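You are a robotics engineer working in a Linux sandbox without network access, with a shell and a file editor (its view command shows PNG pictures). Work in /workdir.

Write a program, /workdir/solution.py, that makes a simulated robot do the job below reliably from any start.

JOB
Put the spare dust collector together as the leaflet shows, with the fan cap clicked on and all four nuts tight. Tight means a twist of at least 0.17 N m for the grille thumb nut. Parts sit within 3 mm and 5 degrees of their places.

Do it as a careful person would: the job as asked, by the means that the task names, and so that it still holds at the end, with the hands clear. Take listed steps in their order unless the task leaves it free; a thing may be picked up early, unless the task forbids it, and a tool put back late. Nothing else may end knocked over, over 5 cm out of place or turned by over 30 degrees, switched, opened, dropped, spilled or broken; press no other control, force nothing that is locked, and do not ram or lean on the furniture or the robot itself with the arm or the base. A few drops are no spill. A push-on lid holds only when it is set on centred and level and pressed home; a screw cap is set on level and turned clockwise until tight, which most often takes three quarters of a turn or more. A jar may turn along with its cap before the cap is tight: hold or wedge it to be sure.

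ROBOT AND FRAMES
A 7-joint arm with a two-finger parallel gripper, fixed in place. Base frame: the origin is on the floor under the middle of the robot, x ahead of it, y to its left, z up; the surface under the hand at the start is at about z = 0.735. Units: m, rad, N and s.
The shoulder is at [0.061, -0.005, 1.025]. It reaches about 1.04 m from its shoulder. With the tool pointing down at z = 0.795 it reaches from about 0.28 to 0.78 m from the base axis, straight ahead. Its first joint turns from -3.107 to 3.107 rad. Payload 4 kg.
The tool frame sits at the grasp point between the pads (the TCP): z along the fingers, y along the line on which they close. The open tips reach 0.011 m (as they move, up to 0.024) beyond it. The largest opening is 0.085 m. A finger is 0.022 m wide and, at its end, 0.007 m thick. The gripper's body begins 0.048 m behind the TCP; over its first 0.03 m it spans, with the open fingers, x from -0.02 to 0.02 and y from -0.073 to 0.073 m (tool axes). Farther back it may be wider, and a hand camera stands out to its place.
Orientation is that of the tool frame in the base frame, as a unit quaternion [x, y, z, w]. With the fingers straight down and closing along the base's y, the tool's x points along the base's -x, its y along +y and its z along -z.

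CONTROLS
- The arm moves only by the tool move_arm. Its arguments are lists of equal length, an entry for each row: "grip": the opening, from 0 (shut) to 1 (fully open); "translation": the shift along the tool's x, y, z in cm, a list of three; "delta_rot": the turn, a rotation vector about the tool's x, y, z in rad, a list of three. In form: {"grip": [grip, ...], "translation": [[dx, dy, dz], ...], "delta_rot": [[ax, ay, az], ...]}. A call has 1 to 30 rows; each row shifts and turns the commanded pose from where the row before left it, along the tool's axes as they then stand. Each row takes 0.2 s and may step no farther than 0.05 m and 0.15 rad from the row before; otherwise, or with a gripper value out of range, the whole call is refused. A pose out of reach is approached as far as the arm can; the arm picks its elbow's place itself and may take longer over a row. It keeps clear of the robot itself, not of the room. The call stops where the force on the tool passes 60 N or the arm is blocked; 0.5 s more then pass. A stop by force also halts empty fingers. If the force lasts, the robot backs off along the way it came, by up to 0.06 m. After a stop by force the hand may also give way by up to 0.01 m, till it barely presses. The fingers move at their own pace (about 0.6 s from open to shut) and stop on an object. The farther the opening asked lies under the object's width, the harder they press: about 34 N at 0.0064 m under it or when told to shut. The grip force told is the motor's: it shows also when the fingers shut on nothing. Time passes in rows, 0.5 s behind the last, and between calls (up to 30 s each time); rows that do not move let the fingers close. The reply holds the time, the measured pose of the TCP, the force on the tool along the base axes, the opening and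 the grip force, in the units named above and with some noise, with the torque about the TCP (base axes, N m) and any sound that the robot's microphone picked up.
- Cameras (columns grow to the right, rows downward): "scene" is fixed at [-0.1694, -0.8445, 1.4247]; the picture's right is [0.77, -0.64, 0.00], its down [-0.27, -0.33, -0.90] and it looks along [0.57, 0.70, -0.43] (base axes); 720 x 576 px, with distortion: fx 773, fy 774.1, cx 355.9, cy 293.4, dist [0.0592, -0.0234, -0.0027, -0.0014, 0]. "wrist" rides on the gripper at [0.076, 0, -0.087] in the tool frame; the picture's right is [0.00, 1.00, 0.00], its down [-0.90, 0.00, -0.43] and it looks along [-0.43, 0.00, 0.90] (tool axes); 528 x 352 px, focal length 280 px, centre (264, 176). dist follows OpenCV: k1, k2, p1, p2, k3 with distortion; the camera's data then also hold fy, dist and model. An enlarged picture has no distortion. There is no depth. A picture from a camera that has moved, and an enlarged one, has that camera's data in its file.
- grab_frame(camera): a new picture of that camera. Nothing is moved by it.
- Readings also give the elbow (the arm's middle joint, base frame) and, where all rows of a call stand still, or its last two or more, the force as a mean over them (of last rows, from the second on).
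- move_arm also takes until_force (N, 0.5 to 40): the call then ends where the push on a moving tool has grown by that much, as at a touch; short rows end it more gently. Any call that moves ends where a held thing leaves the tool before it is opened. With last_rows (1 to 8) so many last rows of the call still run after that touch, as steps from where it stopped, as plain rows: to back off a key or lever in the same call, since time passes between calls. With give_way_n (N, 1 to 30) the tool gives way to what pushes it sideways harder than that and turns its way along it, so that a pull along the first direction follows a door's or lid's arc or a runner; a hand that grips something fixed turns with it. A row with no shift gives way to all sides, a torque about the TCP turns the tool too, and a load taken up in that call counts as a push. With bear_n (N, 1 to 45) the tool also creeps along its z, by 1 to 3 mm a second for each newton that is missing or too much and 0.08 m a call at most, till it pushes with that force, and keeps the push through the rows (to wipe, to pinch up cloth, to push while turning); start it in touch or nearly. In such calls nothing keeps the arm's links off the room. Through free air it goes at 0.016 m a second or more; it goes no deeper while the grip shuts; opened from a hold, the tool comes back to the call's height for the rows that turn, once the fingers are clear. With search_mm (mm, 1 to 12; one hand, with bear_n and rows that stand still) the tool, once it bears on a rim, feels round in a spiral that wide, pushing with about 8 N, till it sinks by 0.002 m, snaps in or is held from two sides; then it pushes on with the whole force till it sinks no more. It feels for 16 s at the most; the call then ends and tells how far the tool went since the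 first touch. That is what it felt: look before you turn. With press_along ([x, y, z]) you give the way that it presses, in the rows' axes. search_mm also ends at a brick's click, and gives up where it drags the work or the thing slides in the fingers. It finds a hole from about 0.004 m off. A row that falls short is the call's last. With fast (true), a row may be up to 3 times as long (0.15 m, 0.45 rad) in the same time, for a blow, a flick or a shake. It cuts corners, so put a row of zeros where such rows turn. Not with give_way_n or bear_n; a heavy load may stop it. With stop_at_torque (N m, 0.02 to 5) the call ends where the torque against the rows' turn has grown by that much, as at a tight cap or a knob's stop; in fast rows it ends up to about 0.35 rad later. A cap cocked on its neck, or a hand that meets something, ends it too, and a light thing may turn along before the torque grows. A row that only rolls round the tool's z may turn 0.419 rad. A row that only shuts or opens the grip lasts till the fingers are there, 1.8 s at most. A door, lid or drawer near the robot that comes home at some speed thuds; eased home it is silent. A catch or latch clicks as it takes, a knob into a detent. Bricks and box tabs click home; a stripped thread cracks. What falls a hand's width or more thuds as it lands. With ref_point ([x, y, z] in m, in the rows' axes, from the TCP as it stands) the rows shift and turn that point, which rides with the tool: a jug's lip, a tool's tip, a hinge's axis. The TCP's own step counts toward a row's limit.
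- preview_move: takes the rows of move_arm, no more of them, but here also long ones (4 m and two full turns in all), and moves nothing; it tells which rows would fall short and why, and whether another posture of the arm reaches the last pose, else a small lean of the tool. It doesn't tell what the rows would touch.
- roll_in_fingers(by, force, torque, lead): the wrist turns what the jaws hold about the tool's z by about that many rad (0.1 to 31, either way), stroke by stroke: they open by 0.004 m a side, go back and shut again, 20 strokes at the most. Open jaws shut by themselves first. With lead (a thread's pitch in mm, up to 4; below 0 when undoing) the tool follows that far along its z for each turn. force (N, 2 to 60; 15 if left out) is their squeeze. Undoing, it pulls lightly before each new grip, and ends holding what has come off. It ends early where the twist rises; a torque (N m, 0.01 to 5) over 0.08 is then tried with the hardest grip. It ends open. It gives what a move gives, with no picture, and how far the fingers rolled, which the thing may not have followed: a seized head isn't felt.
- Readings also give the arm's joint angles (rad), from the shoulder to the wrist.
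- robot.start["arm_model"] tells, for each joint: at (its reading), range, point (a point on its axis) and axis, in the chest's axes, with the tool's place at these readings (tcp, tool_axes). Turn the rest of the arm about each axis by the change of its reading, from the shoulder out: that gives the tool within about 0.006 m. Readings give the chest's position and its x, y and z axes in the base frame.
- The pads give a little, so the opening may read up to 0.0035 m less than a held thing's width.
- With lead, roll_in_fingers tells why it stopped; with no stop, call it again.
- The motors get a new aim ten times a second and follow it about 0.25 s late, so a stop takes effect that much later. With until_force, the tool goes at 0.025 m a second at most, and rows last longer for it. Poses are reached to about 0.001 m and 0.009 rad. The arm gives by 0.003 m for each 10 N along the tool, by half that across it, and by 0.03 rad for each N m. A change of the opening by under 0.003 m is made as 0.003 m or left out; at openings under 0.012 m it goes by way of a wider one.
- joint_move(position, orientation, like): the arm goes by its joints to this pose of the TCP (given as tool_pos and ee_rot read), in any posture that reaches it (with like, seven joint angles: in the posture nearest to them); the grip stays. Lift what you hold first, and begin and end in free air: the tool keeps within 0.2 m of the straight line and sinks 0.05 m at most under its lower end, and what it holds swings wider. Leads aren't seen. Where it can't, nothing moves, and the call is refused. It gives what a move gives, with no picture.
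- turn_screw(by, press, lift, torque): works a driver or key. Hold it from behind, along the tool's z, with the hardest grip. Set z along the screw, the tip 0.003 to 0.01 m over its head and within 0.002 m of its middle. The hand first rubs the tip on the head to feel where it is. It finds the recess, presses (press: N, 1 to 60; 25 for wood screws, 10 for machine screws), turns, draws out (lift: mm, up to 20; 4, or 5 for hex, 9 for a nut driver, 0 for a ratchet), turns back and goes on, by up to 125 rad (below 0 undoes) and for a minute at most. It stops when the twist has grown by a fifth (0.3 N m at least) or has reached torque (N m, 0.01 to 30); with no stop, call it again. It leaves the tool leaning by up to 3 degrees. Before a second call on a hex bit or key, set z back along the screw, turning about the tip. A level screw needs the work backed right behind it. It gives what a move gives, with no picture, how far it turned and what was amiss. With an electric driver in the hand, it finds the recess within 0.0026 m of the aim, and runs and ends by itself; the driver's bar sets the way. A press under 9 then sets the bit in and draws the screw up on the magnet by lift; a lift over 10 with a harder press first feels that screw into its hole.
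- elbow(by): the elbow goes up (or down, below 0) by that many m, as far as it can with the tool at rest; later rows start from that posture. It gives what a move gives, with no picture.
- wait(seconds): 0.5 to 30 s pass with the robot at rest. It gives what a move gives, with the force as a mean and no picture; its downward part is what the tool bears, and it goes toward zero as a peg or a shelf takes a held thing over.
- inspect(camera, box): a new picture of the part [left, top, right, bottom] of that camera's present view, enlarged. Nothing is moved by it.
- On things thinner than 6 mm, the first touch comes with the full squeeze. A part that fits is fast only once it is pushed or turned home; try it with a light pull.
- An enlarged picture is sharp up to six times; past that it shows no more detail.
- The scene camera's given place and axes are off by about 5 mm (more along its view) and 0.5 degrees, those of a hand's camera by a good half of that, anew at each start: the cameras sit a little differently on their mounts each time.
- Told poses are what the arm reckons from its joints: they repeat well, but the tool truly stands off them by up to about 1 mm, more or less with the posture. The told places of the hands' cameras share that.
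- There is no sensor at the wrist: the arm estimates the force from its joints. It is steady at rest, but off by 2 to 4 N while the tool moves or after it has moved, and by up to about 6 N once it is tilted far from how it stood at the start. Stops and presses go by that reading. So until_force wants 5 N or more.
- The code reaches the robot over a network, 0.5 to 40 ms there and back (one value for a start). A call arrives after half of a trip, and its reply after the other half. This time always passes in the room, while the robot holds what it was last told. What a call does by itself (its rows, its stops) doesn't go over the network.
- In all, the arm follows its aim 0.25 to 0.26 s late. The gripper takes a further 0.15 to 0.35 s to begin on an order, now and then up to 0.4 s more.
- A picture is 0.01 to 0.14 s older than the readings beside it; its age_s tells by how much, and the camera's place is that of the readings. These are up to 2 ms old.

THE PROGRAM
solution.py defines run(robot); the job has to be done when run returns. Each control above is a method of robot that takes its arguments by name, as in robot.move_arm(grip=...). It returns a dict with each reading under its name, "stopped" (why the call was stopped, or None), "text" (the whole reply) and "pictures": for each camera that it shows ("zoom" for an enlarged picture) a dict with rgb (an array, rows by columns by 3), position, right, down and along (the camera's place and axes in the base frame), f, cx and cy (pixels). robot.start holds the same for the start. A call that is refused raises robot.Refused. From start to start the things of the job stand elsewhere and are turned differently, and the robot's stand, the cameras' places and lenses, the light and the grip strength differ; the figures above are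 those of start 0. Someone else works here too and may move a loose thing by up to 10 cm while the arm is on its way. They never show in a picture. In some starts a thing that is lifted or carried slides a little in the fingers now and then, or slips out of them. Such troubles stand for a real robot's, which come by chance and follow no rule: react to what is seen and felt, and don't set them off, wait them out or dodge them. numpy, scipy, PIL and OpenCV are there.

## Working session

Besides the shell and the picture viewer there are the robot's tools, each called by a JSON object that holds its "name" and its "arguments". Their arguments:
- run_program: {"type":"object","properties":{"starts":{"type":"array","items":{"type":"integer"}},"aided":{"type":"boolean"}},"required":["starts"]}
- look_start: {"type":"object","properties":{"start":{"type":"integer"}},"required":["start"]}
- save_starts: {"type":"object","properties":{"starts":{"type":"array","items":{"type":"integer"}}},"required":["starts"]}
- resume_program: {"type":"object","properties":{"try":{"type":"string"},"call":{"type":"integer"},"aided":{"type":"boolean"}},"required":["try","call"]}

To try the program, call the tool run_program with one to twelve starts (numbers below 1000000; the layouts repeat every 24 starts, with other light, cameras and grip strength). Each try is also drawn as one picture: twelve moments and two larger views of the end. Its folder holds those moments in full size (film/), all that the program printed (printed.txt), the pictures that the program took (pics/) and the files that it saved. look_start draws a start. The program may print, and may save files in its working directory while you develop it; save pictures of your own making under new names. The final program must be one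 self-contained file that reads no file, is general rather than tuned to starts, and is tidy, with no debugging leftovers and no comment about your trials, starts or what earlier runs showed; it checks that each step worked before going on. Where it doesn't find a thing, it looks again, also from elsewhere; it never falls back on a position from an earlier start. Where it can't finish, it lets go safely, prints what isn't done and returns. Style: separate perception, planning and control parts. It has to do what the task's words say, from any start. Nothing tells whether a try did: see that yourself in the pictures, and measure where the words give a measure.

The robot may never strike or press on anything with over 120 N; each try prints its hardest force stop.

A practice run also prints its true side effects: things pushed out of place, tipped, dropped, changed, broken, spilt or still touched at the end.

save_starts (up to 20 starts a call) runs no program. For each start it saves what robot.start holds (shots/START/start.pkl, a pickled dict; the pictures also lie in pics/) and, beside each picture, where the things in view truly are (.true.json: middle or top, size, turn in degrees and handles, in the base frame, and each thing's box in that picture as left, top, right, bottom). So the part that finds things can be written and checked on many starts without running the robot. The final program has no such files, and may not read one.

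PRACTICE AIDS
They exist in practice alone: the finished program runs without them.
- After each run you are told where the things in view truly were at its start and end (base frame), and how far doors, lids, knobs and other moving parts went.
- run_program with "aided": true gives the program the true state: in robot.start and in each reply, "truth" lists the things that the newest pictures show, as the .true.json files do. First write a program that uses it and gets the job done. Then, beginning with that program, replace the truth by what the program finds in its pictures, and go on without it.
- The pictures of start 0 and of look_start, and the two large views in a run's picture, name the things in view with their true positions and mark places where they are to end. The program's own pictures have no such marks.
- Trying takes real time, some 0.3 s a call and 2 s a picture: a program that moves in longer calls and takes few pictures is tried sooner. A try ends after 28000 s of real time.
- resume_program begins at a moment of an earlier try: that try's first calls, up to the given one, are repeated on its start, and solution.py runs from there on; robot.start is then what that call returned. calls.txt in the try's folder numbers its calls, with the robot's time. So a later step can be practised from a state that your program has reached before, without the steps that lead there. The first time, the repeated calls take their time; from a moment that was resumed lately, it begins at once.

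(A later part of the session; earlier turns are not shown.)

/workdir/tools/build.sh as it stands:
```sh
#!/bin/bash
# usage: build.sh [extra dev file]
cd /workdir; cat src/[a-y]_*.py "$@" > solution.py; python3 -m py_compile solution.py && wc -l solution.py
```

```bash
cd /workdir && for s in 221 223 227; do echo == $s; grep -E "DROP| drag |examine.*cap|CRASH|install SETB" runs/049_start$s/log.txt | grep -v purpose | head -12 | sed 's/ t[0-9]* r[0-9]* / /; s/  */ /g; s/\(\.[0-9]\)[0-9]/\1/g; s/TRUE.*//' | cut -c1-130; done
```

```text
== 221
#101 DROP fan cap gap 3 [-35.5 -92.4 65.9]
#121 examine 0.9 fan cap mid [560.6 24.1 4.6] y-0 t0 
#133 DROP fan cap gap 11 [ -53.0 -100.2 65.0]
#153 examine 0.8 fan cap mid [567.3 33.6 4.6 ] y0 t0 
#158 drag lean 0 way [ -6.7 -20.9 0. ]
#171 examine 0.9 fan cap mid [561.4 14.0 4.5] y-0 t0 
== 223
#99 DROP fan cap gap 5 [ 94.1 -65.2 64.9]
#119 examine 0.9 fan cap mid [522.4 52.3 4.3] y161 t0 
#132 DROP fan cap gap 4 [-31.8 -92.4 61.2]
#152 examine 0.9 fan cap mid [486.5 176.5 4.0] y-56 t0 
#157 drag lean 0 way [-22. -0.4 0. ]
#170 examine 0.9 fan cap mid [464.7 177.9 4.7] y101 t0 
== 227
#103 DROP fan cap gap 11 [-54.0 -99.9 64.9]
#124 examine 0.9 fan cap mid [506.7 306.2 9.6] y-1 t90 
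#129 drag lean 0 way [-21.8 2.2 0. ]
#142 examine 0.9 fan cap mid [494.6 306.7 9.4] y-1 t90 
#147 drag lean 0 way [-21.8 2.2 0. ]
#160 examine 0.9 fan cap mid [481.9 307.0 9.5] y-1 t90 
#190 examine 0.9 fan cap mid [312.3 476.1 4.8] y99 t0 
#202 DROP fan cap gap 6 [-44.7 -95.7 65.6]
#222 examine 0.9 fan cap mid [514.0 277.3 4.6] y18 t0 
#227 drag lean 0 way [-21.8 2.2 0. ]
#241 examine 0.9 fan cap mid [491.8 279.8 5.1] y173 t0 
```

```bash
cd /workdir; rm -rf dev/src_049; cp -r src dev/src_049; tools/build.sh dev/debug.py
```

```text
2564 solution.py
```

{"name": "run_program", "arguments": {"starts": [456,457,458,459,460,461,462,463,464,465,466,467]}}

```text
start 456: the program ran to its end; ended at 1352 s after 761 calls; force stops 0; side effects: none; picture: runs/050_start456/film.png
truly, at the start (base frame, m): dust collector housing middle [0.65, 0.175, 0.784], turned -173.0 degrees; fan motor middle [0.538, 0.423, 0.76], turned -89.0 degrees; fan wheel middle [0.656, 0.455, 0.747], turned -35.0 degrees; spacer sleeve middle [0.708, 0.003, 0.764], turned 108.0 degrees; spacer sleeve middle [0.727, -0.074, 0.764], turned 100.0 degrees; spacer sleeve middle [0.726, 0.305, 0.76], turned 115.0 degrees; spacer sleeve middle [0.614, -0.155, 0.764], turned 71.0 degrees; filter frame middle [0.681, 0.615, 0.75], turned -89.0 degrees; pleated filter middle [0.539, 0.615, 0.747], turned 1.0 degrees; pleated filter middle [0.519, -0.131, 0.747], turned -38.0 degrees; slotted grille middle [0.746, -0.202, 0.756], turned -169.0 degrees; wrist rest middle [0.751, 0.45, 0.751], turned -89.0 degrees; fan cap middle [0.501, 0.568, 0.744], turned 144.0 degrees; grille thumb nut middle [0.578, 0.016, 0.746], turned -92.0 degrees; grille thumb nut middle [0.597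, -0.049, 0.746], turned 74.0 degrees; grille thumb nut middle [0.522, 0.018, 0.746], turned -92.0 degrees
truly, at the end (base frame, m): dust collector housing middle [0.649, 0.177, 0.784], turned -174.0 degrees; filter frame middle [0.65, 0.177, 0.807], turned 6.0 degrees; pleated filter middle [0.615, 0.174, 0.809], turned 6.0 degrees; pleated filter middle [0.686, 0.181, 0.809], turned -174.0 degrees; slotted grille middle [0.65, 0.177, 0.828], turned -174.0 degrees; wrist rest middle [0.657, 0.116, 0.834], turned -175.0 degrees; grille thumb nut middle [0.583, 0.232, 0.829], turned -123.0 degrees; grille thumb nut middle [0.595, 0.11, 0.829], turned 88.0 degrees; grille thumb nut middle [0.716, 0.122, 0.829], turned -93.0 degrees; grille thumb nut middle [0.704, 0.244, 0.829], turned 31.0 degrees; grille parts tray middle [0.626, -0.117, 0.741], turned -92.0 degrees; dust collector leaflet middle [0.908, 0.132, 0.868], turned -88.0 degrees
The dust collector is assembled.

start 457: the program ran to its end; ended at 1222 s after 659 calls; force stops 0; side effects: none; picture: runs/050_start457/film.png
truly, at the start (base frame, m): dust collector housing middle [0.555, 0.133, 0.784], turned 137.0 degrees; fan motor middle [0.444, 0.389, 0.757], turned 31.0 degrees; fan wheel middle [0.679, 0.379, 0.747], turned -90.0 degrees; spacer sleeve middle [0.718, 0.066, 0.76], turned 23.0 degrees; spacer sleeve middle [0.687, -0.14, 0.764], turned -46.0 degrees; spacer sleeve middle [0.736, 0.157, 0.76], turned 2.0 degrees; spacer sleeve middle [0.582, -0.232, 0.764], turned -132.0 degrees; filter frame middle [0.695, 0.548, 0.75], turned -90.0 degrees; pleated filter middle [0.553, 0.55, 0.747], turned 0.0 degrees; pleated filter middle [0.52, -0.274,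 0.747], turned 0.0 degrees; slotted grille middle [0.695, -0.248, 0.756], turned -90.0 degrees; wrist rest middle [0.763, 0.382, 0.751], turned -90.0 degrees; fan cap middle [0.443, 0.525, 0.74], turned -137.0 degrees; grille thumb nut middle [0.593, -0.058, 0.746], turned 127.0 degrees; grille thumb nut middle [0.741, -0.102, 0.746], turned 116.0 degrees; grille thumb nut middle [0.537, -0.048, 0.746], turned -90.0 degrees
truly, at the end (base frame, m): dust collector housing middle [0.555, 0.132, 0.784], turned 138.0 degrees; filter frame middle [0.555, 0.132, 0.807], turned -42.0 degrees; pleated filter middle [0.582, 0.108, 0.809], turned -42.0 degrees; pleated filter middle [0.529, 0.156, 0.809], turned 138.0 degrees; slotted grille middle [0.555, 0.132, 0.828], turned 138.0 degrees; wrist rest middle [0.513, 0.086, 0.834], turned 137.0 degrees; grille thumb nut middle [0.558, 0.046, 0.829], turned 130.0 degrees; grille thumb nut middle [0.468, 0.128, 0.829], turned 131.0 degrees; grille thumb nut middle [0.641, 0.136, 0.829], turned -136.0 degrees; grille thumb nut middle [0.551, 0.218, 0.829], turned 131.0 degrees; grille parts tray middle [0.645, -0.18, 0.741], turned -90.0 degrees; dust collector leaflet middle [0.91, 0.118, 0.868], turned -89.0 degrees
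The dust collector is assembled.

start 458: the program ran to its end; ended at 1142 s after 622 calls; force stops 0; side effects: none; picture: runs/050_start458/film.png
truly, at the start (base frame, m): dust collector housing middle [0.567, 0.168, 0.784], turned 174.0 degrees; fan motor middle [0.537, 0.488, 0.76], turned -1.0 degrees; fan wheel middle [0.679, 0.379, 0.748], turned -90.0 degrees; spacer sleeve middle [0.705, 0.009, 0.76], turned 166.0 degrees; spacer sleeve middle [0.747, -0.13, 0.764], turned 175.0 degrees; spacer sleeve middle [0.781, 0.078, 0.76], turned -62.0 degrees; spacer sleeve middle [0.711, -0.139, 0.764], turned -32.0 degrees; filter frame middle [0.695, 0.548, 0.75], turned -90.0 degrees; pleated filter middle [0.42, 0.322, 0.743], turned -139.0 degrees; pleated filter middle [0.553, -0.265, 0.747], turned 0.0 degrees; slotted grille middle [0.706, -0.272, 0.756], turned 107.0 degrees; wrist rest middle [0.763, 0.382, 0.751], turned -90.0 degrees; grille thumb nut middle [0.593, -0.048, 0.746], turned -90.0 degrees; grille thumb nut middle [0.593, -0.106, 0.746], turned -90.0 degrees; grille thumb nut middle [0.392, -0.024, 0.742], turned 128.0 degrees; grille thumb nut middle [0.523, -0.128, 0.746], turned 24.0 degrees
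truly, at the end (base frame, m): dust collector housing middle [0.567, 0.167, 0.784], turned 174.0 degrees; filter frame middle [0.568, 0.167, 0.807], turned -6.0 degrees; pleated filter middle [0.604, 0.163, 0.809], turned 174.0 degrees; pleated filter middle [0.532, 0.17, 0.809], turned 174.0 degrees; slotted grille middle [0.568, 0.166, 0.828], turned 174.0 degrees; wrist rest middle [0.561, 0.105, 0.834], turned 174.0 degrees; grille thumb nut middle [0.621, 0.1, 0.829], turned -103.0 degrees; grille thumb nut middle [0.634, 0.221, 0.829], turned -100.0 degrees; grille thumb nut middle [0.513, 0.234, 0.829], turned 165.0 degrees; grille thumb nut middle [0.5, 0.112, 0.829], turned 17.0 degrees; grille parts tray middle [0.645, -0.18, 0.741], turned -90.0 degrees; dust collector leaflet middle [0.913, 0.152, 0.868], turned -89.0 degrees
The dust collector is assembled.

start 459: the program ran to its end; ended at 1175 s after 627 calls; force stops 0; side effects: none; picture: runs/050_start459/film.png
truly, at the start (base frame, m): dust collector housing middle [0.618, 0.128, 0.784], turned -164.0 degrees; fan motor middle [0.554, 0.551, 0.76], turned -45.0 degrees; fan wheel middle [0.651, 0.396, 0.748], turned 174.0 degrees; spacer sleeve middle [0.729, 0.005, 0.76], turned -39.0 degrees; spacer sleeve middle [0.626, -0.185, 0.764], turned 111.0 degrees; spacer sleeve middle [0.761, -0.036, 0.764], turned -133.0 degrees; spacer sleeve middle [0.776, -0.079, 0.764], turned -175.0 degrees; filter frame middle [0.695, 0.548, 0.75], turned -90.0 degrees; pleated filter middle [0.439, 0.353, 0.743], turned 157.0 degrees; pleated filter middle [0.531, -0.29, 0.747], turned 13.0 degrees; slotted grille middle [0.752, -0.255, 0.756], turned -86.0 degrees; wrist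 rest middle [0.763, 0.382, 0.751], turned -90.0 degrees; fan cap middle [0.441, 0.537, 0.74], turned 38.0 degrees; grille thumb nut middle [0.593, -0.048, 0.746], turned -90.0 degrees; grille thumb nut middle [0.746, -0.137, 0.746], turned 131.0 degrees; grille thumb nut middle [0.523, -0.21, 0.746], turned -146.0 degrees
truly, at the end (base frame, m): dust collector housing middle [0.619, 0.129, 0.784], turned -164.0 degrees; filter frame middle [0.619, 0.128, 0.807], turned -164.0 degrees; pleated filter middle [0.654, 0.139, 0.809], turned 16.0 degrees; pleated filter middle [0.585, 0.119, 0.809], turned 16.0 degrees; slotted grille middle [0.619, 0.129, 0.828], turned -165.0 degrees; wrist rest middle [0.636, 0.069, 0.834], turned -164.0 degrees; grille thumb nut middle [0.661, 0.204, 0.829], turned -118.0 degrees; grille thumb nut middle [0.576, 0.053, 0.829], turned 92.0 degrees; grille thumb nut middle [0.694, 0.086, 0.829], turned -142.0 degrees; grille thumb nut middle [0.544, 0.171, 0.829], turned 32.0 degrees; grille parts tray middle [0.645, -0.18, 0.741], turned -90.0 degrees; dust collector leaflet middle [0.904, 0.147, 0.868], turned -91.0 degrees
The dust collector is assembled.

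start 460: the program ran to its end; ended at 1243 s after 664 calls; force stops 0; side effects: none; picture: runs/050_start460/film.png
truly, at the start (base frame, m): dust collector housing middle [0.645, 0.245, 0.784], turned -16.0 degrees; fan motor middle [0.57, 0.499, 0.76], turned -43.0 degrees; fan wheel middle [0.679, 0.479, 0.748], turned -90.0 degrees; spacer sleeve middle [0.678, 0.077, 0.764], turned -42.0 degrees; spacer sleeve middle [0.59, -0.065, 0.764], turned -171.0 degrees; spacer sleeve middle [0.777, 0.141, 0.76], turned 46.0 degrees; spacer sleeve middle [0.584, -0.121, 0.764], turned 3.0 degrees; filter frame middle [0.58, 0.628, 0.75], turned -178.0 degrees; pleated filter middle [0.414, 0.58, 0.743], turned 162.0 degrees; pleated filter middle [0.564, -0.198, 0.747], turned 113.0 degrees; slotted grille middle [0.782, -0.172, 0.754], turned -120.0 degrees; wrist rest middle [0.763, 0.482, 0.751], turned -90.0 degrees; fan cap middle [0.4, 0.429, 0.74], turned -90.0 degrees; grille thumb nut middle [0.577, 0.078, 0.746], turned 171.0 degrees; grille thumb nut middle [0.667, -0.01, 0.746], turned 120.0 degrees; grille thumb nut middle [0.405, -0.139, 0.742], turned -92.0 degrees
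truly, at the end (base frame, m): dust collector housing middle [0.624, 0.226, 0.784], turned -17.0 degrees; filter frame middle [0.624, 0.226, 0.807], turned 163.0 degrees; pleated filter middle [0.59, 0.237, 0.809], turned 163.0 degrees; pleated filter middle [0.658, 0.216, 0.809], turned 164.0 degrees; slotted grille middle [0.624, 0.227, 0.828], turned -17.0 degrees; wrist rest middle [0.642, 0.287, 0.834], turned -17.0 degrees; grille thumb nut middle [0.665, 0.15, 0.829], turned -86.0 degrees; grille thumb nut middle [0.7, 0.267, 0.829], turned 125.0 degrees; grille thumb nut middle [0.583, 0.302, 0.829], turned -86.0 degrees; grille thumb nut middle [0.548, 0.185, 0.829], turned -143.0 degrees; grille parts tray middle [0.645, -0.08, 0.741], turned -90.0 degrees
The dust collector is assembled.

start 461: the program ran to its end; ended at 1336 s after 683 calls; force stops 0; side effects: none; picture: runs/050_start461/film.png
truly, at the start (base frame, m): dust collector housing middle [0.638, 0.111, 0.784], turned -17.0 degrees; fan motor middle [0.338, 0.408, 0.757], turned -126.0 degrees; fan wheel middle [0.625, 0.327, 0.747], turned -101.0 degrees; spacer sleeve middle [0.773, 0.107, 0.76], turned 170.0 degrees; spacer sleeve middle [0.589, -0.179, 0.764], turned 52.0 degrees; spacer sleeve middle [0.771, -0.081, 0.764], turned 73.0 degrees; spacer sleeve middle [0.691, -0.144, 0.764], turned 167.0 degrees; filter frame middle [0.695, 0.498, 0.75], turned -90.0 degrees; pleated filter middle [0.562, 0.513, 0.747], turned 15.0 degrees; pleated filter middle [0.562, -0.29, 0.747], turned -80.0 degrees; slotted grille middle [0.732, -0.315, 0.756], turned 79.0 degrees; wrist rest middle [0.763, 0.332, 0.751], turned -90.0 degrees; fan cap middle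 [0.347, 0.271, 0.74], turned -57.0 degrees; grille thumb nut middle [0.593, -0.098, 0.746], turned -90.0 degrees; grille thumb nut middle [0.596, -0.217, 0.746], turned -179.0 degrees; grille thumb nut middle [0.382, -0.307, 0.742], turned 180.0 degrees
truly, at the end (base frame, m): dust collector housing middle [0.636, 0.112, 0.784], turned -18.0 degrees; filter frame middle [0.636, 0.112, 0.807], turned -18.0 degrees; pleated filter middle [0.602, 0.123, 0.809], turned -18.0 degrees; pleated filter middle [0.67, 0.101, 0.809], turned -18.0 degrees; slotted grille middle [0.636, 0.112, 0.828], turned -18.0 degrees; wrist rest middle [0.655, 0.172, 0.834], turned 162.0 degrees; grille thumb nut middle [0.713, 0.151, 0.829], turned -81.0 degrees; grille thumb nut middle [0.56, 0.073, 0.829], turned 164.0 degrees; grille thumb nut middle [0.676, 0.035, 0.829], turned -172.0 degrees; grille thumb nut middle [0.597, 0.189, 0.829], turned 158.0 degrees; fan parts tray middle [0.645, 0.43, 0.739], turned -90.0 degrees; dust collector leaflet middle [0.913, 0.168, 0.868], turned -91.0 degrees
The dust collector is assembled.

start 462: the program ran to its end; ended at 1238 s after 662 calls; force stops 0; side effects: none; picture: runs/050_start462/film.png
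truly, at the start (base frame, m): dust collector housing middle [0.643, 0.079, 0.784], turned 146.0 degrees; fan motor middle [0.41, 0.28, 0.757], turned -7.0 degrees; fan wheel middle [0.679, 0.329, 0.747], turned -90.0 degrees; spacer sleeve middle [0.776, -0.111, 0.764], turned -136.0 degrees; spacer sleeve middle [0.684, -0.159, 0.764], turned -169.0 degrees; spacer sleeve middle [0.65, -0.083, 0.764], turned 124.0 degrees; spacer sleeve middle [0.73, -0.147, 0.764], turned 84.0 degrees; filter frame middle [0.695, 0.498, 0.75], turned -90.0 degrees; pleated filter middle [0.57, 0.456, 0.747], turned -13.0 degrees; pleated filter middle [0.565, -0.337, 0.747], turned -158.0 degrees; slotted grille middle [0.728, -0.322, 0.756], turned -157.0 degrees; wrist rest middle [0.763, 0.332, 0.751], turned -90.0 degrees; fan cap middle [0.429, 0.469, 0.74], turned -141.0 degrees; grille thumb nut middle [0.593, -0.098, 0.746], turned -90.0 degrees; grille thumb nut middle [0.593, -0.156, 0.746], turned -90.0 degrees; grille thumb nut middle [0.546, -0.196, 0.746], turned 10.0 degrees
truly, at the end (base frame, m): dust collector housing middle [0.641, 0.077, 0.784], turned 146.0 degrees; filter frame middle [0.642, 0.077, 0.807], turned -34.0 degrees; pleated filter middle [0.612, 0.097, 0.809], turned -34.0 degrees; pleated filter middle [0.671, 0.057, 0.809], turned -34.0 degrees; slotted grille middle [0.642, 0.077, 0.828], turned 146.0 degrees; wrist rest middle [0.608, 0.026, 0.834], turned 146.0 degrees; grille thumb nut middle [0.557, 0.06, 0.829], turned -97.0 degrees; grille thumb nut middle [0.658, -0.007, 0.829], turned -102.0 degrees; grille thumb nut middle [0.726, 0.094, 0.829], turned 26.0 degrees; grille thumb nut middle [0.624, 0.162, 0.829], turned 141.0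 degrees; grille parts tray middle [0.645, -0.23, 0.741], turned -90.0 degrees; dust collector leaflet middle [0.916, 0.104, 0.868], turned -89.0 degrees
The dust collector is assembled.

start 463: the program ran to its end; ended at 1370 s after 712 calls; force stops 0; side effects: none; picture: runs/050_start463/film.png
truly, at the start (base frame, m): dust collector housing middle [0.58, 0.161, 0.784], turned -89.0 degrees; fan motor middle [0.382, 0.378, 0.757], turned 1.0 degrees; fan wheel middle [0.679, 0.379, 0.747], turned -90.0 degrees; spacer sleeve middle [0.597, 0.032, 0.76], turned 43.0 degrees; spacer sleeve middle [0.592, -0.152, 0.764], turned -141.0 degrees; spacer sleeve middle [0.728, 0.184, 0.76], turned -47.0 degrees; spacer sleeve middle [0.691, -0.16, 0.764], turned 173.0 degrees; filter frame middle [0.695, 0.548, 0.75], turned -90.0 degrees; pleated filter middle [0.553, 0.55, 0.747], turned 0.0 degrees; pleated filter middle [0.522, -0.276, 0.747], turned -5.0 degrees; slotted grille middle [0.664, -0.271, 0.756], turned -95.0 degrees; wrist rest middle [0.763, 0.382, 0.751], turned -90.0 degrees; fan cap middle [0.452, 0.343, 0.74], turned 64.0 degrees; grille thumb nut middle [0.507, 0.004, 0.742], turned 32.0 degrees; grille thumb nut middle [0.697, -0.11, 0.746], turned -180.0 degrees; grille thumb nut middle [0.548, -0.183, 0.746], turned -5.0 degrees
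truly, at the end (base frame, m): dust collector housing middle [0.577, 0.163, 0.784], turned -90.0 degrees; filter frame middle [0.577, 0.164, 0.807], turned -90.0 degrees; pleated filter middle [0.578, 0.2, 0.809], turned -90.0 degrees; pleated filter middle [0.577, 0.128, 0.809], turned 90.0 degrees; slotted grille middle [0.577, 0.164, 0.828], turned -90.0 degrees; wrist rest middle [0.639, 0.164, 0.834], turned -90.0 degrees; grille thumb nut middle [0.516, 0.102, 0.829], turned 145.0 degrees; grille thumb nut middle [0.638, 0.102, 0.829], turned 178.0 degrees; grille thumb nut middle [0.638, 0.224, 0.829], turned 25.0 degrees; grille thumb nut middle [0.516, 0.224, 0.829], turned -62.0 degrees; grille parts tray middle [0.62, -0.199, 0.741], turned -95.0 degrees; dust collector leaflet middle [0.91, 0.177, 0.868], turned -90.0 degrees
The dust collector is assembled.

start 464: the program ran to its end; ended at 1090 s after 621 calls; force stops 0; side effects: none; picture: runs/050_start464/film.png
truly, at the start (base frame, m): dust collector housing middle [0.55, -0.068, 0.784], turned 13.0 degrees; fan motor middle [0.518, 0.155, 0.76], turned 1.0 degrees; fan wheel middle [0.679, 0.179, 0.747], turned -90.0 degrees; spacer sleeve middle [0.785, -0.058, 0.76], turned -118.0 degrees; spacer sleeve middle [0.769, -0.325, 0.764], turned 155.0 degrees; spacer sleeve middle [0.729, -0.123, 0.76], turned -168.0 degrees; spacer sleeve middle [0.67, -0.334, 0.764], turned -1.0 degrees; filter frame middle [0.695, 0.348, 0.75], turned -90.0 degrees; pleated filter middle [0.561, 0.264, 0.747], turned -166.0 degrees; pleated filter middle [0.548, -0.487, 0.747], turned 67.0 degrees; slotted grille middle [0.765, -0.479, 0.756], turned 95.0 degrees; wrist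 rest middle [0.763, 0.182, 0.751], turned -90.0 degrees; fan cap middle [0.407, 0.151, 0.74], turned 24.0 degrees; grille thumb nut middle [0.593, -0.248, 0.746], turned -90.0 degrees; grille thumb nut middle [0.631, -0.306, 0.746], turned 24.0 degrees; grille thumb nut middle [0.547, -0.381, 0.746], turned -100.0 degrees
truly, at the end (base frame, m): dust collector housing middle [0.547, -0.068, 0.784], turned 13.0 degrees; filter frame middle [0.546, -0.068, 0.807], turned -167.0 degrees; pleated filter middle [0.581, -0.06, 0.809], turned 13.0 degrees; pleated filter middle [0.512, -0.076, 0.809], turned 13.0 degrees; slotted grille middle [0.546, -0.069, 0.828], turned 13.0 degrees; wrist rest middle [0.533, -0.008, 0.834], turned -168.0 degrees; grille thumb nut middle [0.501, -0.141, 0.829], turned -147.0 degrees; grille thumb nut middle [0.593, 0.005, 0.829], turned 7.0 degrees; grille thumb nut middle [0.474, -0.022, 0.829], turned -109.0 degrees; grille thumb nut middle [0.62, -0.114, 0.829], turned 5.0 degrees; fan parts tray middle [0.645, 0.28, 0.739], turned -90.0 degrees; dust collector leaflet middle [0.914, 0.007, 0.868], turned -91.0 degrees
The dust collector is assembled.

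start 465: the program ran to its end; ended at 1263 s after 683 calls; force stops 0; side effects: none; picture: runs/050_start465/film.png
truly, at the start (base frame, m): dust collector housing middle [0.711, 0.004, 0.784], turned 139.0 degrees; fan motor middle [0.6, 0.208, 0.76], turned -90.0 degrees; fan wheel middle [0.729, 0.229, 0.747], turned -90.0 degrees; spacer sleeve middle [0.681, -0.185, 0.764], turned -142.0 degrees; spacer sleeve middle [0.733, -0.277, 0.764], turned 173.0 degrees; spacer sleeve middle [0.81, -0.177, 0.764], turned 176.0 degrees; spacer sleeve middle [0.651, -0.25, 0.764], turned -115.0 degrees; filter frame middle [0.726, 0.393, 0.75], turned 72.0 degrees; pleated filter middle [0.448, 0.227, 0.743], turned -172.0 degrees; pleated filter middle [0.603, -0.415, 0.747], turned 0.0 degrees; slotted grille middle [0.791, -0.435, 0.756], turned -47.0 degrees; wrist rest middle [0.813, 0.232, 0.751], turned -90.0 degrees; fan cap middle [0.577, 0.398, 0.744], turned -97.0 degrees; grille thumb nut middle [0.642, -0.31, 0.746], turned -144.0 degrees; grille thumb nut middle [0.689, -0.28, 0.746], turned 161.0 degrees; grille thumb nut middle [0.617, -0.172, 0.746], turned -110.0 degrees
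truly, at the end (base frame, m): dust collector housing middle [0.669, -0.006, 0.784], turned 138.0 degrees; filter frame middle [0.669, -0.006, 0.807], turned 138.0 degrees; pleated filter middle [0.696, -0.03, 0.809], turned 138.0 degrees; pleated filter middle [0.642, 0.018, 0.809], turned 138.0 degrees; slotted grille middle [0.669, -0.006, 0.828], turned 138.0 degrees; wrist rest middle [0.628, -0.052, 0.834], turned 138.0 degrees; grille thumb nut middle [0.582, -0.01, 0.829], turned -165.0 degrees; grille thumb nut middle [0.673, -0.092, 0.829], turned 134.0 degrees; grille thumb nut middle [0.664, 0.081, 0.829], turned -17.0 degrees; grille thumb nut middle [0.755, -0.001, 0.829], turned 109.0 degrees; grille parts tray middle [0.695, -0.33, 0.741], turned -90.0 degrees
The dust collector is assembled.

start 466: the program ran to its end; ended at 1501 s after 819 calls; force stops 0; side effects: none; picture: runs/050_start466/film.png
truly, at the start (base frame, m): dust collector housing middle [0.588, 0.104, 0.784], turned -42.0 degrees; fan motor middle [0.583, 0.424, 0.76], turned -92.0 degrees; fan wheel middle [0.717, 0.332, 0.748], turned -92.0 degrees; spacer sleeve middle [0.766, 0.069, 0.76], turned 163.0 degrees; spacer sleeve middle [0.738, -0.133, 0.764], turned 63.0 degrees; spacer sleeve middle [0.738, -0.001, 0.76], turned -39.0 degrees; spacer sleeve middle [0.666, -0.134, 0.764], turned -80.0 degrees; filter frame middle [0.738, 0.5, 0.75], turned -92.0 degrees; pleated filter middle [0.586, 0.546, 0.747], turned 147.0 degrees; pleated filter middle [0.603, -0.315, 0.747], turned 0.0 degrees; slotted grille middle [0.752, -0.254, 0.756], turned -97.0 degrees; wrist rest middle [0.8, 0.332, 0.751], turned -92.0 degrees; fan cap middle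 [0.516, 0.331, 0.74], turned 161.0 degrees; grille thumb nut middle [0.643, -0.098, 0.746], turned -90.0 degrees; grille thumb nut middle [0.629, -0.195, 0.746], turned -19.0 degrees; grille thumb nut middle [0.594, -0.074, 0.746], turned -22.0 degrees
truly, at the end (base frame, m): dust collector housing middle [0.589, 0.107, 0.784], turned -43.0 degrees; filter frame middle [0.589, 0.107, 0.807], turned -43.0 degrees; pleated filter middle [0.615, 0.084, 0.809], turned 137.0 degrees; pleated filter middle [0.562, 0.132, 0.809], turned 137.0 degrees; slotted grille middle [0.589, 0.108, 0.828], turned -43.0 degrees; wrist rest middle [0.631, 0.154, 0.834], turned 138.0 degrees; grille thumb nut middle [0.675, 0.111, 0.829], turned -113.0 degrees; grille thumb nut middle [0.586, 0.193, 0.829], turned 10.0 degrees; grille thumb nut middle [0.593, 0.021, 0.829], turned 68.0 degrees; grille thumb nut middle [0.503, 0.104, 0.829], turned 72.0 degrees; fan parts tray middle [0.686, 0.434, 0.739], turned -92.0 degrees
The dust collector is assembled.

start 467: the program ran to its end; ended at 1357 s after 722 calls; force stops 0; side effects: none; picture: runs/050_start467/film.png
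truly, at the start (base frame, m): dust collector housing middle [0.604, 0.233, 0.784], turned -96.0 degrees; fan motor middle [0.395, 0.457, 0.757], turned -82.0 degrees; fan wheel middle [0.67, 0.42, 0.747], turned 14.0 degrees; spacer sleeve middle [0.612, 0.097, 0.76], turned 21.0 degrees; spacer sleeve middle [0.616, -0.056, 0.764], turned 102.0 degrees; spacer sleeve middle [0.734, 0.165, 0.76], turned -174.0 degrees; spacer sleeve middle [0.724, -0.064, 0.764], turned 124.0 degrees; filter frame middle [0.695, 0.598, 0.75], turned -90.0 degrees; pleated filter middle [0.539, 0.567, 0.747], turned 150.0 degrees; pleated filter middle [0.507, -0.188, 0.747], turned -179.0 degrees; slotted grille middle [0.753, -0.215, 0.756], turned 179.0 degrees; wrist rest middle [0.763, 0.432, 0.751], turned -90.0 degrees; fan cap middle [0.429, 0.372, 0.74], turned -176.0 degrees; grille thumb nut middle [0.58, 0.01, 0.746], turned 122.0 degrees; grille thumb nut middle [0.582, -0.061, 0.746], turned -91.0 degrees; grille thumb nut middle [0.536, -0.014, 0.746], turned 176.0 degrees
truly, at the end (base frame, m): dust collector housing middle [0.602, 0.232, 0.784], turned -96.0 degrees; filter frame middle [0.603, 0.232, 0.807], turned -96.0 degrees; pleated filter middle [0.607, 0.268, 0.809], turned 84.0 degrees; pleated filter middle [0.599, 0.197, 0.809], turned -96.0 degrees; slotted grille middle [0.603, 0.232, 0.828], turned -96.0 degrees; wrist rest middle [0.665, 0.226, 0.834], turned -96.0 degrees; grille thumb nut middle [0.548, 0.299, 0.829], turned 82.0 degrees; grille thumb nut middle [0.536, 0.177, 0.829], turned -99.0 degrees; grille thumb nut middle [0.657, 0.165, 0.829], turned 141.0 degrees; grille thumb nut middle [0.669, 0.286, 0.829], turned -74.0 degrees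; grille parts tray middle [0.633, -0.136, 0.741], turned -91.0 degrees
The dust collector is assembled.
```

```bash
cd /workdir && tools/build.sh && awk 'length>110' solution.py | head; wc -l solution.py; grep -n -E "install SETBACK|CRASH|left the tool|thud" runs/050_start*/log.txt | cut -c1-220 | head -40
```

```text
2463 solution.py
2463 solution.py
runs/050_start456/log.txt:26:#141 t197 r368    TEXT stopped in row 7: the held thing left the tool; the commanded pose is now the measured one F [-0.1  1.   0.3] w 23.1
runs/050_start456/log.txt:27:#141 t197 r368 install SETBACK the arm was stopped on its way
runs/050_start456/log.txt:35:#165 t232 r411    TEXT stopped in row 5: the held thing left the tool; the commanded pose is now the measured one F [ 0.4 -0.1 -0.8] w 24.1
runs/050_start456/log.txt:36:#165 t232 r411 install SETBACK the arm was stopped on its way
runs/050_start456/log.txt:283:#649 t1138 r2158 install SETBACK the thumb nut does not lie in its seat
runs/050_start457/log.txt:72:#162 t265 r463    TEXT stopped in row 22: the held thing left the tool; the commanded pose is now the measured one F [-1.2  0.3  0.7] w 13.1
runs/050_start457/log.txt:76:#164 t266 r465 install SETBACK the spacer sleeve has left the fingers
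runs/050_start457/log.txt:86:#189 t317 r525    TEXT stopped in row 3: the held thing left the tool; the commanded pose is now the measured one F [-0.1  0.2 -0.3] w 13.1
runs/050_start457/log.txt:89:#190 t317 r526 install SETBACK the spacer sleeve has left the fingers
runs/050_start460/log.txt:299:#630 t1186 r2468    TEXT stopped in row 6: the held thing left the tool; the commanded pose is now the measured one F [-1.4  1.9  0.1] w 27.4
runs/050_start460/log.txt:300:#630 t1186 r2468 install SETBACK the arm was stopped on its way
runs/050_start462/log.txt:120:#234 t377 r598 install SETBACK the filter is not where it was
runs/050_start463/log.txt:35:#91 t159 r341 install SETBACK the fan cap is not where it was
runs/050_start466/log.txt:54:#198 t285 r479    TEXT stopped in row 4: the held thing left the tool; the commanded pose is now the measured one F [ 0.1 -0.6  0.3] w 13.7
runs/050_start466/log.txt:55:#198 t285 r479 install SETBACK the arm was stopped on its way
runs/050_start466/log.txt:104:#288 t428 r644 install SETBACK the fingers met something beside the filter frame
runs/050_start466/log.txt:347:#784 t1439 r3016    TEXT heard: thud / stopped in row 17: the held thing left the tool; the commanded pose is now the measured one F [-1.7  0.6  1.1] w 27.7
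runs/050_start466/log.txt:348:#784 t1439 r3016 install SETBACK the arm was stopped on its way
runs/050_start467/log.txt:74:#167 t274 r490    TEXT stopped in row 3: the held thing left the tool; the commanded pose is now the measured one F [-0.6  2.5  2.8] w 13.7
runs/050_start467/log.txt:77:#168 t274 r490 install SETBACK the spacer sleeve has left the fingers
```

```bash
cd /workdir; ls; ls runs | tail -15; ls runs/050_start463
```

```text
__pycache__
dev
pics
runs
shots
solution.py
src
start0
tools
view
049_start221
049_start223
049_start227
050_start456
050_start457
050_start458
050_start459
050_start460
050_start461
050_start462
050_start463
050_start464
050_start465
050_start466
050_start467
calls.txt
film
film.png
lik102.pkl
loc096.pkl
log.txt
m007_housing.jpg
m007_housing.pkl
m009_housing.jpg
m009_housing.pkl
m011_housing.jpg
m011_housing.pkl
m013_housing.jpg
m013_housing.pkl
m050_motor.jpg
m050_motor.pkl
m053_motor.jpg
m053_motor.pkl
m056_motor.jpg
m056_motor.pkl
m058_motor.jpg
m058_motor.pkl
m059_housing.jpg
m059_housing.pkl
m062_housing.jpg
m062_housing.pkl
m067_motor.jpg
m067_motor.pkl
m069_wheel.jpg
m069_wheel.pkl
m072_wheel.jpg
m072_wheel.pkl
m075_wheel.jpg
m075_wheel.pkl
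m077_wheel.jpg
m077_wheel.pkl
m078_motor.jpg
m078_motor.pkl
m081_motor.jpg
m081_motor.pkl
m086_wheel.jpg
m086_wheel.pkl
m088_cap.jpg
m088_cap.pkl
m091_cap.jpg
m091_cap.pkl
m134_cap.jpg
m134_cap.pkl
m137_cap.jpg
m137_cap.pkl
m141_cap.jpg
m141_cap.pkl
m143_cap.jpg
m143_cap.pkl
m144_motor.jpg
m144_motor.pkl
m147_motor.jpg
m147_motor.pkl
m152_cap.jpg
m152_cap.pkl
m165_sleeve.jpg
m165_sleeve.pkl
m168_sleeve.jpg
m168_sleeve.pkl
m171_sleeve.jpg
m171_sleeve.pkl
m173_sleeve.jpg
m173_sleeve.pkl
m174_housing.jpg
m174_housing.pkl
m180_sleeve.jpg
m180_sleeve.pkl
m182_sleeve.jpg
m182_sleeve.pkl
m185_sleeve.jpg
m185_sleeve.pkl
m188_sleeve.jpg
m188_sleeve.pkl
m190_sleeve.jpg
m190_sleeve.pkl
m191_housing.jpg
m191_housing.pkl
m197_sleeve.jpg
m197_sleeve.pkl
m199_sleeve.jpg
m199_sleeve.pkl
m202_sleeve.jpg
m202_sleeve.pkl
m205_sleeve.jpg
m205_sleeve.pkl
m207_sleeve.jpg
m207_sleeve.pkl
m208_housing.jpg
m208_housing.pkl
m214_sleeve.jpg
m214_sleeve.pkl
m216_sleeve.jpg
m216_sleeve.pkl
m219_sleeve.jpg
m219_sleeve.pkl
m222_sleeve.jpg
m222_sleeve.pkl
m224_sleeve.jpg
m224_sleeve.pkl
m225_housing.jpg
m225_housing.pkl
m231_sleeve.jpg
m231_sleeve.pkl
m233_frame.jpg
m233_frame.pkl
m236_frame.jpg
m236_frame.pkl
m239_frame.jpg
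m239_frame.pkl
m241_frame.jpg
m241_frame.pkl
m247_frame.jpg
m247_frame.pkl
m250_frame.jpg
m250_frame.pkl
m253_frame.jpg
m253_frame.pkl
m255_frame.jpg
m255_frame.pkl
m257_housing.jpg
m257_housing.pkl
m259_housing.jpg
m259_housing.pkl
m265_frame.jpg
m265_frame.pkl
m267_filter.jpg
m267_filter.pkl
m270_filter.jpg
m270_filter.pkl
m274_filter.jpg
m274_filter.pkl
m276_filter.jpg
m276_filter.pkl
m277_frame.jpg
m277_frame.pkl
m283_filter.jpg
m283_filter.pkl
m285_filter.jpg
m285_filter.pkl
m288_filter.jpg
m288_filter.pkl
m291_filter.jpg
m291_filter.pkl
m293_filter.jpg
m293_filter.pkl
m294_frame.jpg
m294_frame.pkl
m300_filter.jpg
m300_filter.pkl
m302_grille.jpg
m302_grille.pkl
m305_grille.jpg
m305_grille.pkl
m308_grille.jpg
m308_grille.pkl
m310_grille.jpg
m310_grille.pkl
m312_frame.jpg
m312_frame.pkl
m314_frame.jpg
m314_frame.pkl
m320_grille.jpg
m320_grille.pkl
m322_nut.jpg
m322_nut.pkl
m325_nut.jpg
m325_nut.pkl
m328_nut.jpg
m328_nut.pkl
m330_nut.jpg
m330_nut.pkl
m331_grille.jpg
m331_grille.pkl
m337_nut.jpg
m337_nut.pkl
m339_grille.jpg
m339_grille.pkl
m389_grille.jpg
m389_grille.pkl
m390_nut.jpg
m390_nut.pkl
m398_nut.jpg
m398_nut.pkl
m401_nut.jpg
m401_nut.pkl
m404_nut.jpg
m404_nut.pkl
m406_nut.jpg
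m406_nut.pkl
m407_grille.jpg
m407_grille.pkl
m414_nut.jpg
m414_nut.pkl
m417_grille.jpg
m417_grille.pkl
m467_grille.jpg
m467_grille.pkl
m468_nut.jpg
m468_nut.pkl
m476_nut.jpg
m476_nut.pkl
m479_nut.jpg
m479_nut.pkl
m482_nut.jpg
m482_nut.pkl
m484_nut.jpg
m484_nut.pkl
m485_grille.jpg
m485_grille.pkl
m491_nut.jpg
m491_nut.pkl
m494_grille.jpg
m494_grille.pkl
m544_grille.jpg
m544_grille.pkl
m545_nut.jpg
m545_nut.pkl
m554_grille.jpg
m554_grille.pkl
m568_grille.jpg
m568_grille.pkl
m569_nut.jpg
m569_nut.pkl
m578_nut.jpg
m578_nut.pkl
m581_nut.jpg
m581_nut.pkl
m584_nut.jpg
m584_nut.pkl
m586_nut.jpg
m586_nut.pkl
m587_grille.jpg
m587_grille.pkl
m593_nut.jpg
m593_nut.pkl
m596_grille.jpg
m596_grille.pkl
m646_grille.jpg
m646_grille.pkl
m647_nut.jpg
m647_nut.pkl
m656_grille.jpg
m656_grille.pkl
m670_grille.jpg
m670_grille.pkl
m671_nut.jpg
m671_nut.pkl
m680_rest.jpg
m680_rest.pkl
m684_rest.jpg
m684_rest.pkl
m687_rest.jpg
m687_rest.pkl
m689_rest.jpg
m689_rest.pkl
m695_rest.jpg
m695_rest.pkl
m698_rest.jpg
m698_rest.pkl
m701_rest.jpg
m701_rest.pkl
m703_rest.jpg
m703_rest.pkl
m704_grille.jpg
m704_grille.pkl
m710_rest.jpg
m710_rest.pkl
pics
printed.txt
scene.pkl
solution.py
v003.pkl
v005.pkl
v007.pkl
v009.pkl
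v011.pkl
v013.pkl
v015.pkl
v017.pkl
v019.pkl
v021.pkl
v023.pkl
v025.pkl
v027.pkl
v029.pkl
v031.pkl
v033.pkl
v035.pkl
v037.pkl
v039.pkl
v041.pkl
v043.pkl
v045.pkl
v047.pkl
v050.pkl
v053.pkl
v056.pkl
v058.pkl
v059.pkl
v062.pkl
v067.pkl
v069.pkl
v072.pkl
v075.pkl
v077.pkl
v078.pkl
v081.pkl
v086.pkl
v088.pkl
v091.pkl
v096.pkl
v098.pkl
v100.pkl
v102.pkl
v104.pkl
v106.pkl
v108.pkl
v110.pkl
v112.pkl
v114.pkl
v116.pkl
v118.pkl
v120.pkl
v122.pkl
v124.pkl
v126.pkl
v128.pkl
v130.pkl
v132.pkl
v134.pkl
v137.pkl
v141.pkl
v143.pkl
v144.pkl
v147.pkl
v152.pkl
v165.pkl
v168.pkl
v171.pkl
v173.pkl
v174.pkl
v180.pkl
v182.pkl
v185.pkl
v188.pkl
v190.pkl
v191.pkl
v197.pkl
v199.pkl
v202.pkl
v205.pkl
v207.pkl
v208.pkl
v214.pkl
v216.pkl
v219.pkl
v222.pkl
v224.pkl
v225.pkl
v231.pkl
v233.pkl
v236.pkl
v239.pkl
v241.pkl
v247.pkl
v250.pkl
v253.pkl
v255.pkl
v257.pkl
v259.pkl
v265.pkl
v267.pkl
v270.pkl
v274.pkl
v276.pkl
v277.pkl
v283.pkl
v285.pkl
v288.pkl
v291.pkl
v293.pkl
v294.pkl
v300.pkl
v302.pkl
v305.pkl
v308.pkl
v310.pkl
v312.pkl
v314.pkl
v320.pkl
v322.pkl
v325.pkl
v328.pkl
v330.pkl
v331.pkl
v337.pkl
v339.pkl
v389.pkl
v390.pkl
v398.pkl
v401.pkl
v404.pkl
v406.pkl
v407.pkl
v414.pkl
v417.pkl
v467.pkl
v468.pkl
v476.pkl
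v479.pkl
v482.pkl
v484.pkl
v485.pkl
v491.pkl
v494.pkl
v544.pkl
v545.pkl
v554.pkl
v568.pkl
v569.pkl
v578.pkl
v581.pkl
v584.pkl
v586.pkl
v587.pkl
v593.pkl
v596.pkl
v646.pkl
v647.pkl
v656.pkl
v670.pkl
v671.pkl
v680.pkl
v684.pkl
v687.pkl
v689.pkl
v695.pkl
v698.pkl
v701.pkl
v703.pkl
v704.pkl
v710.pkl
```

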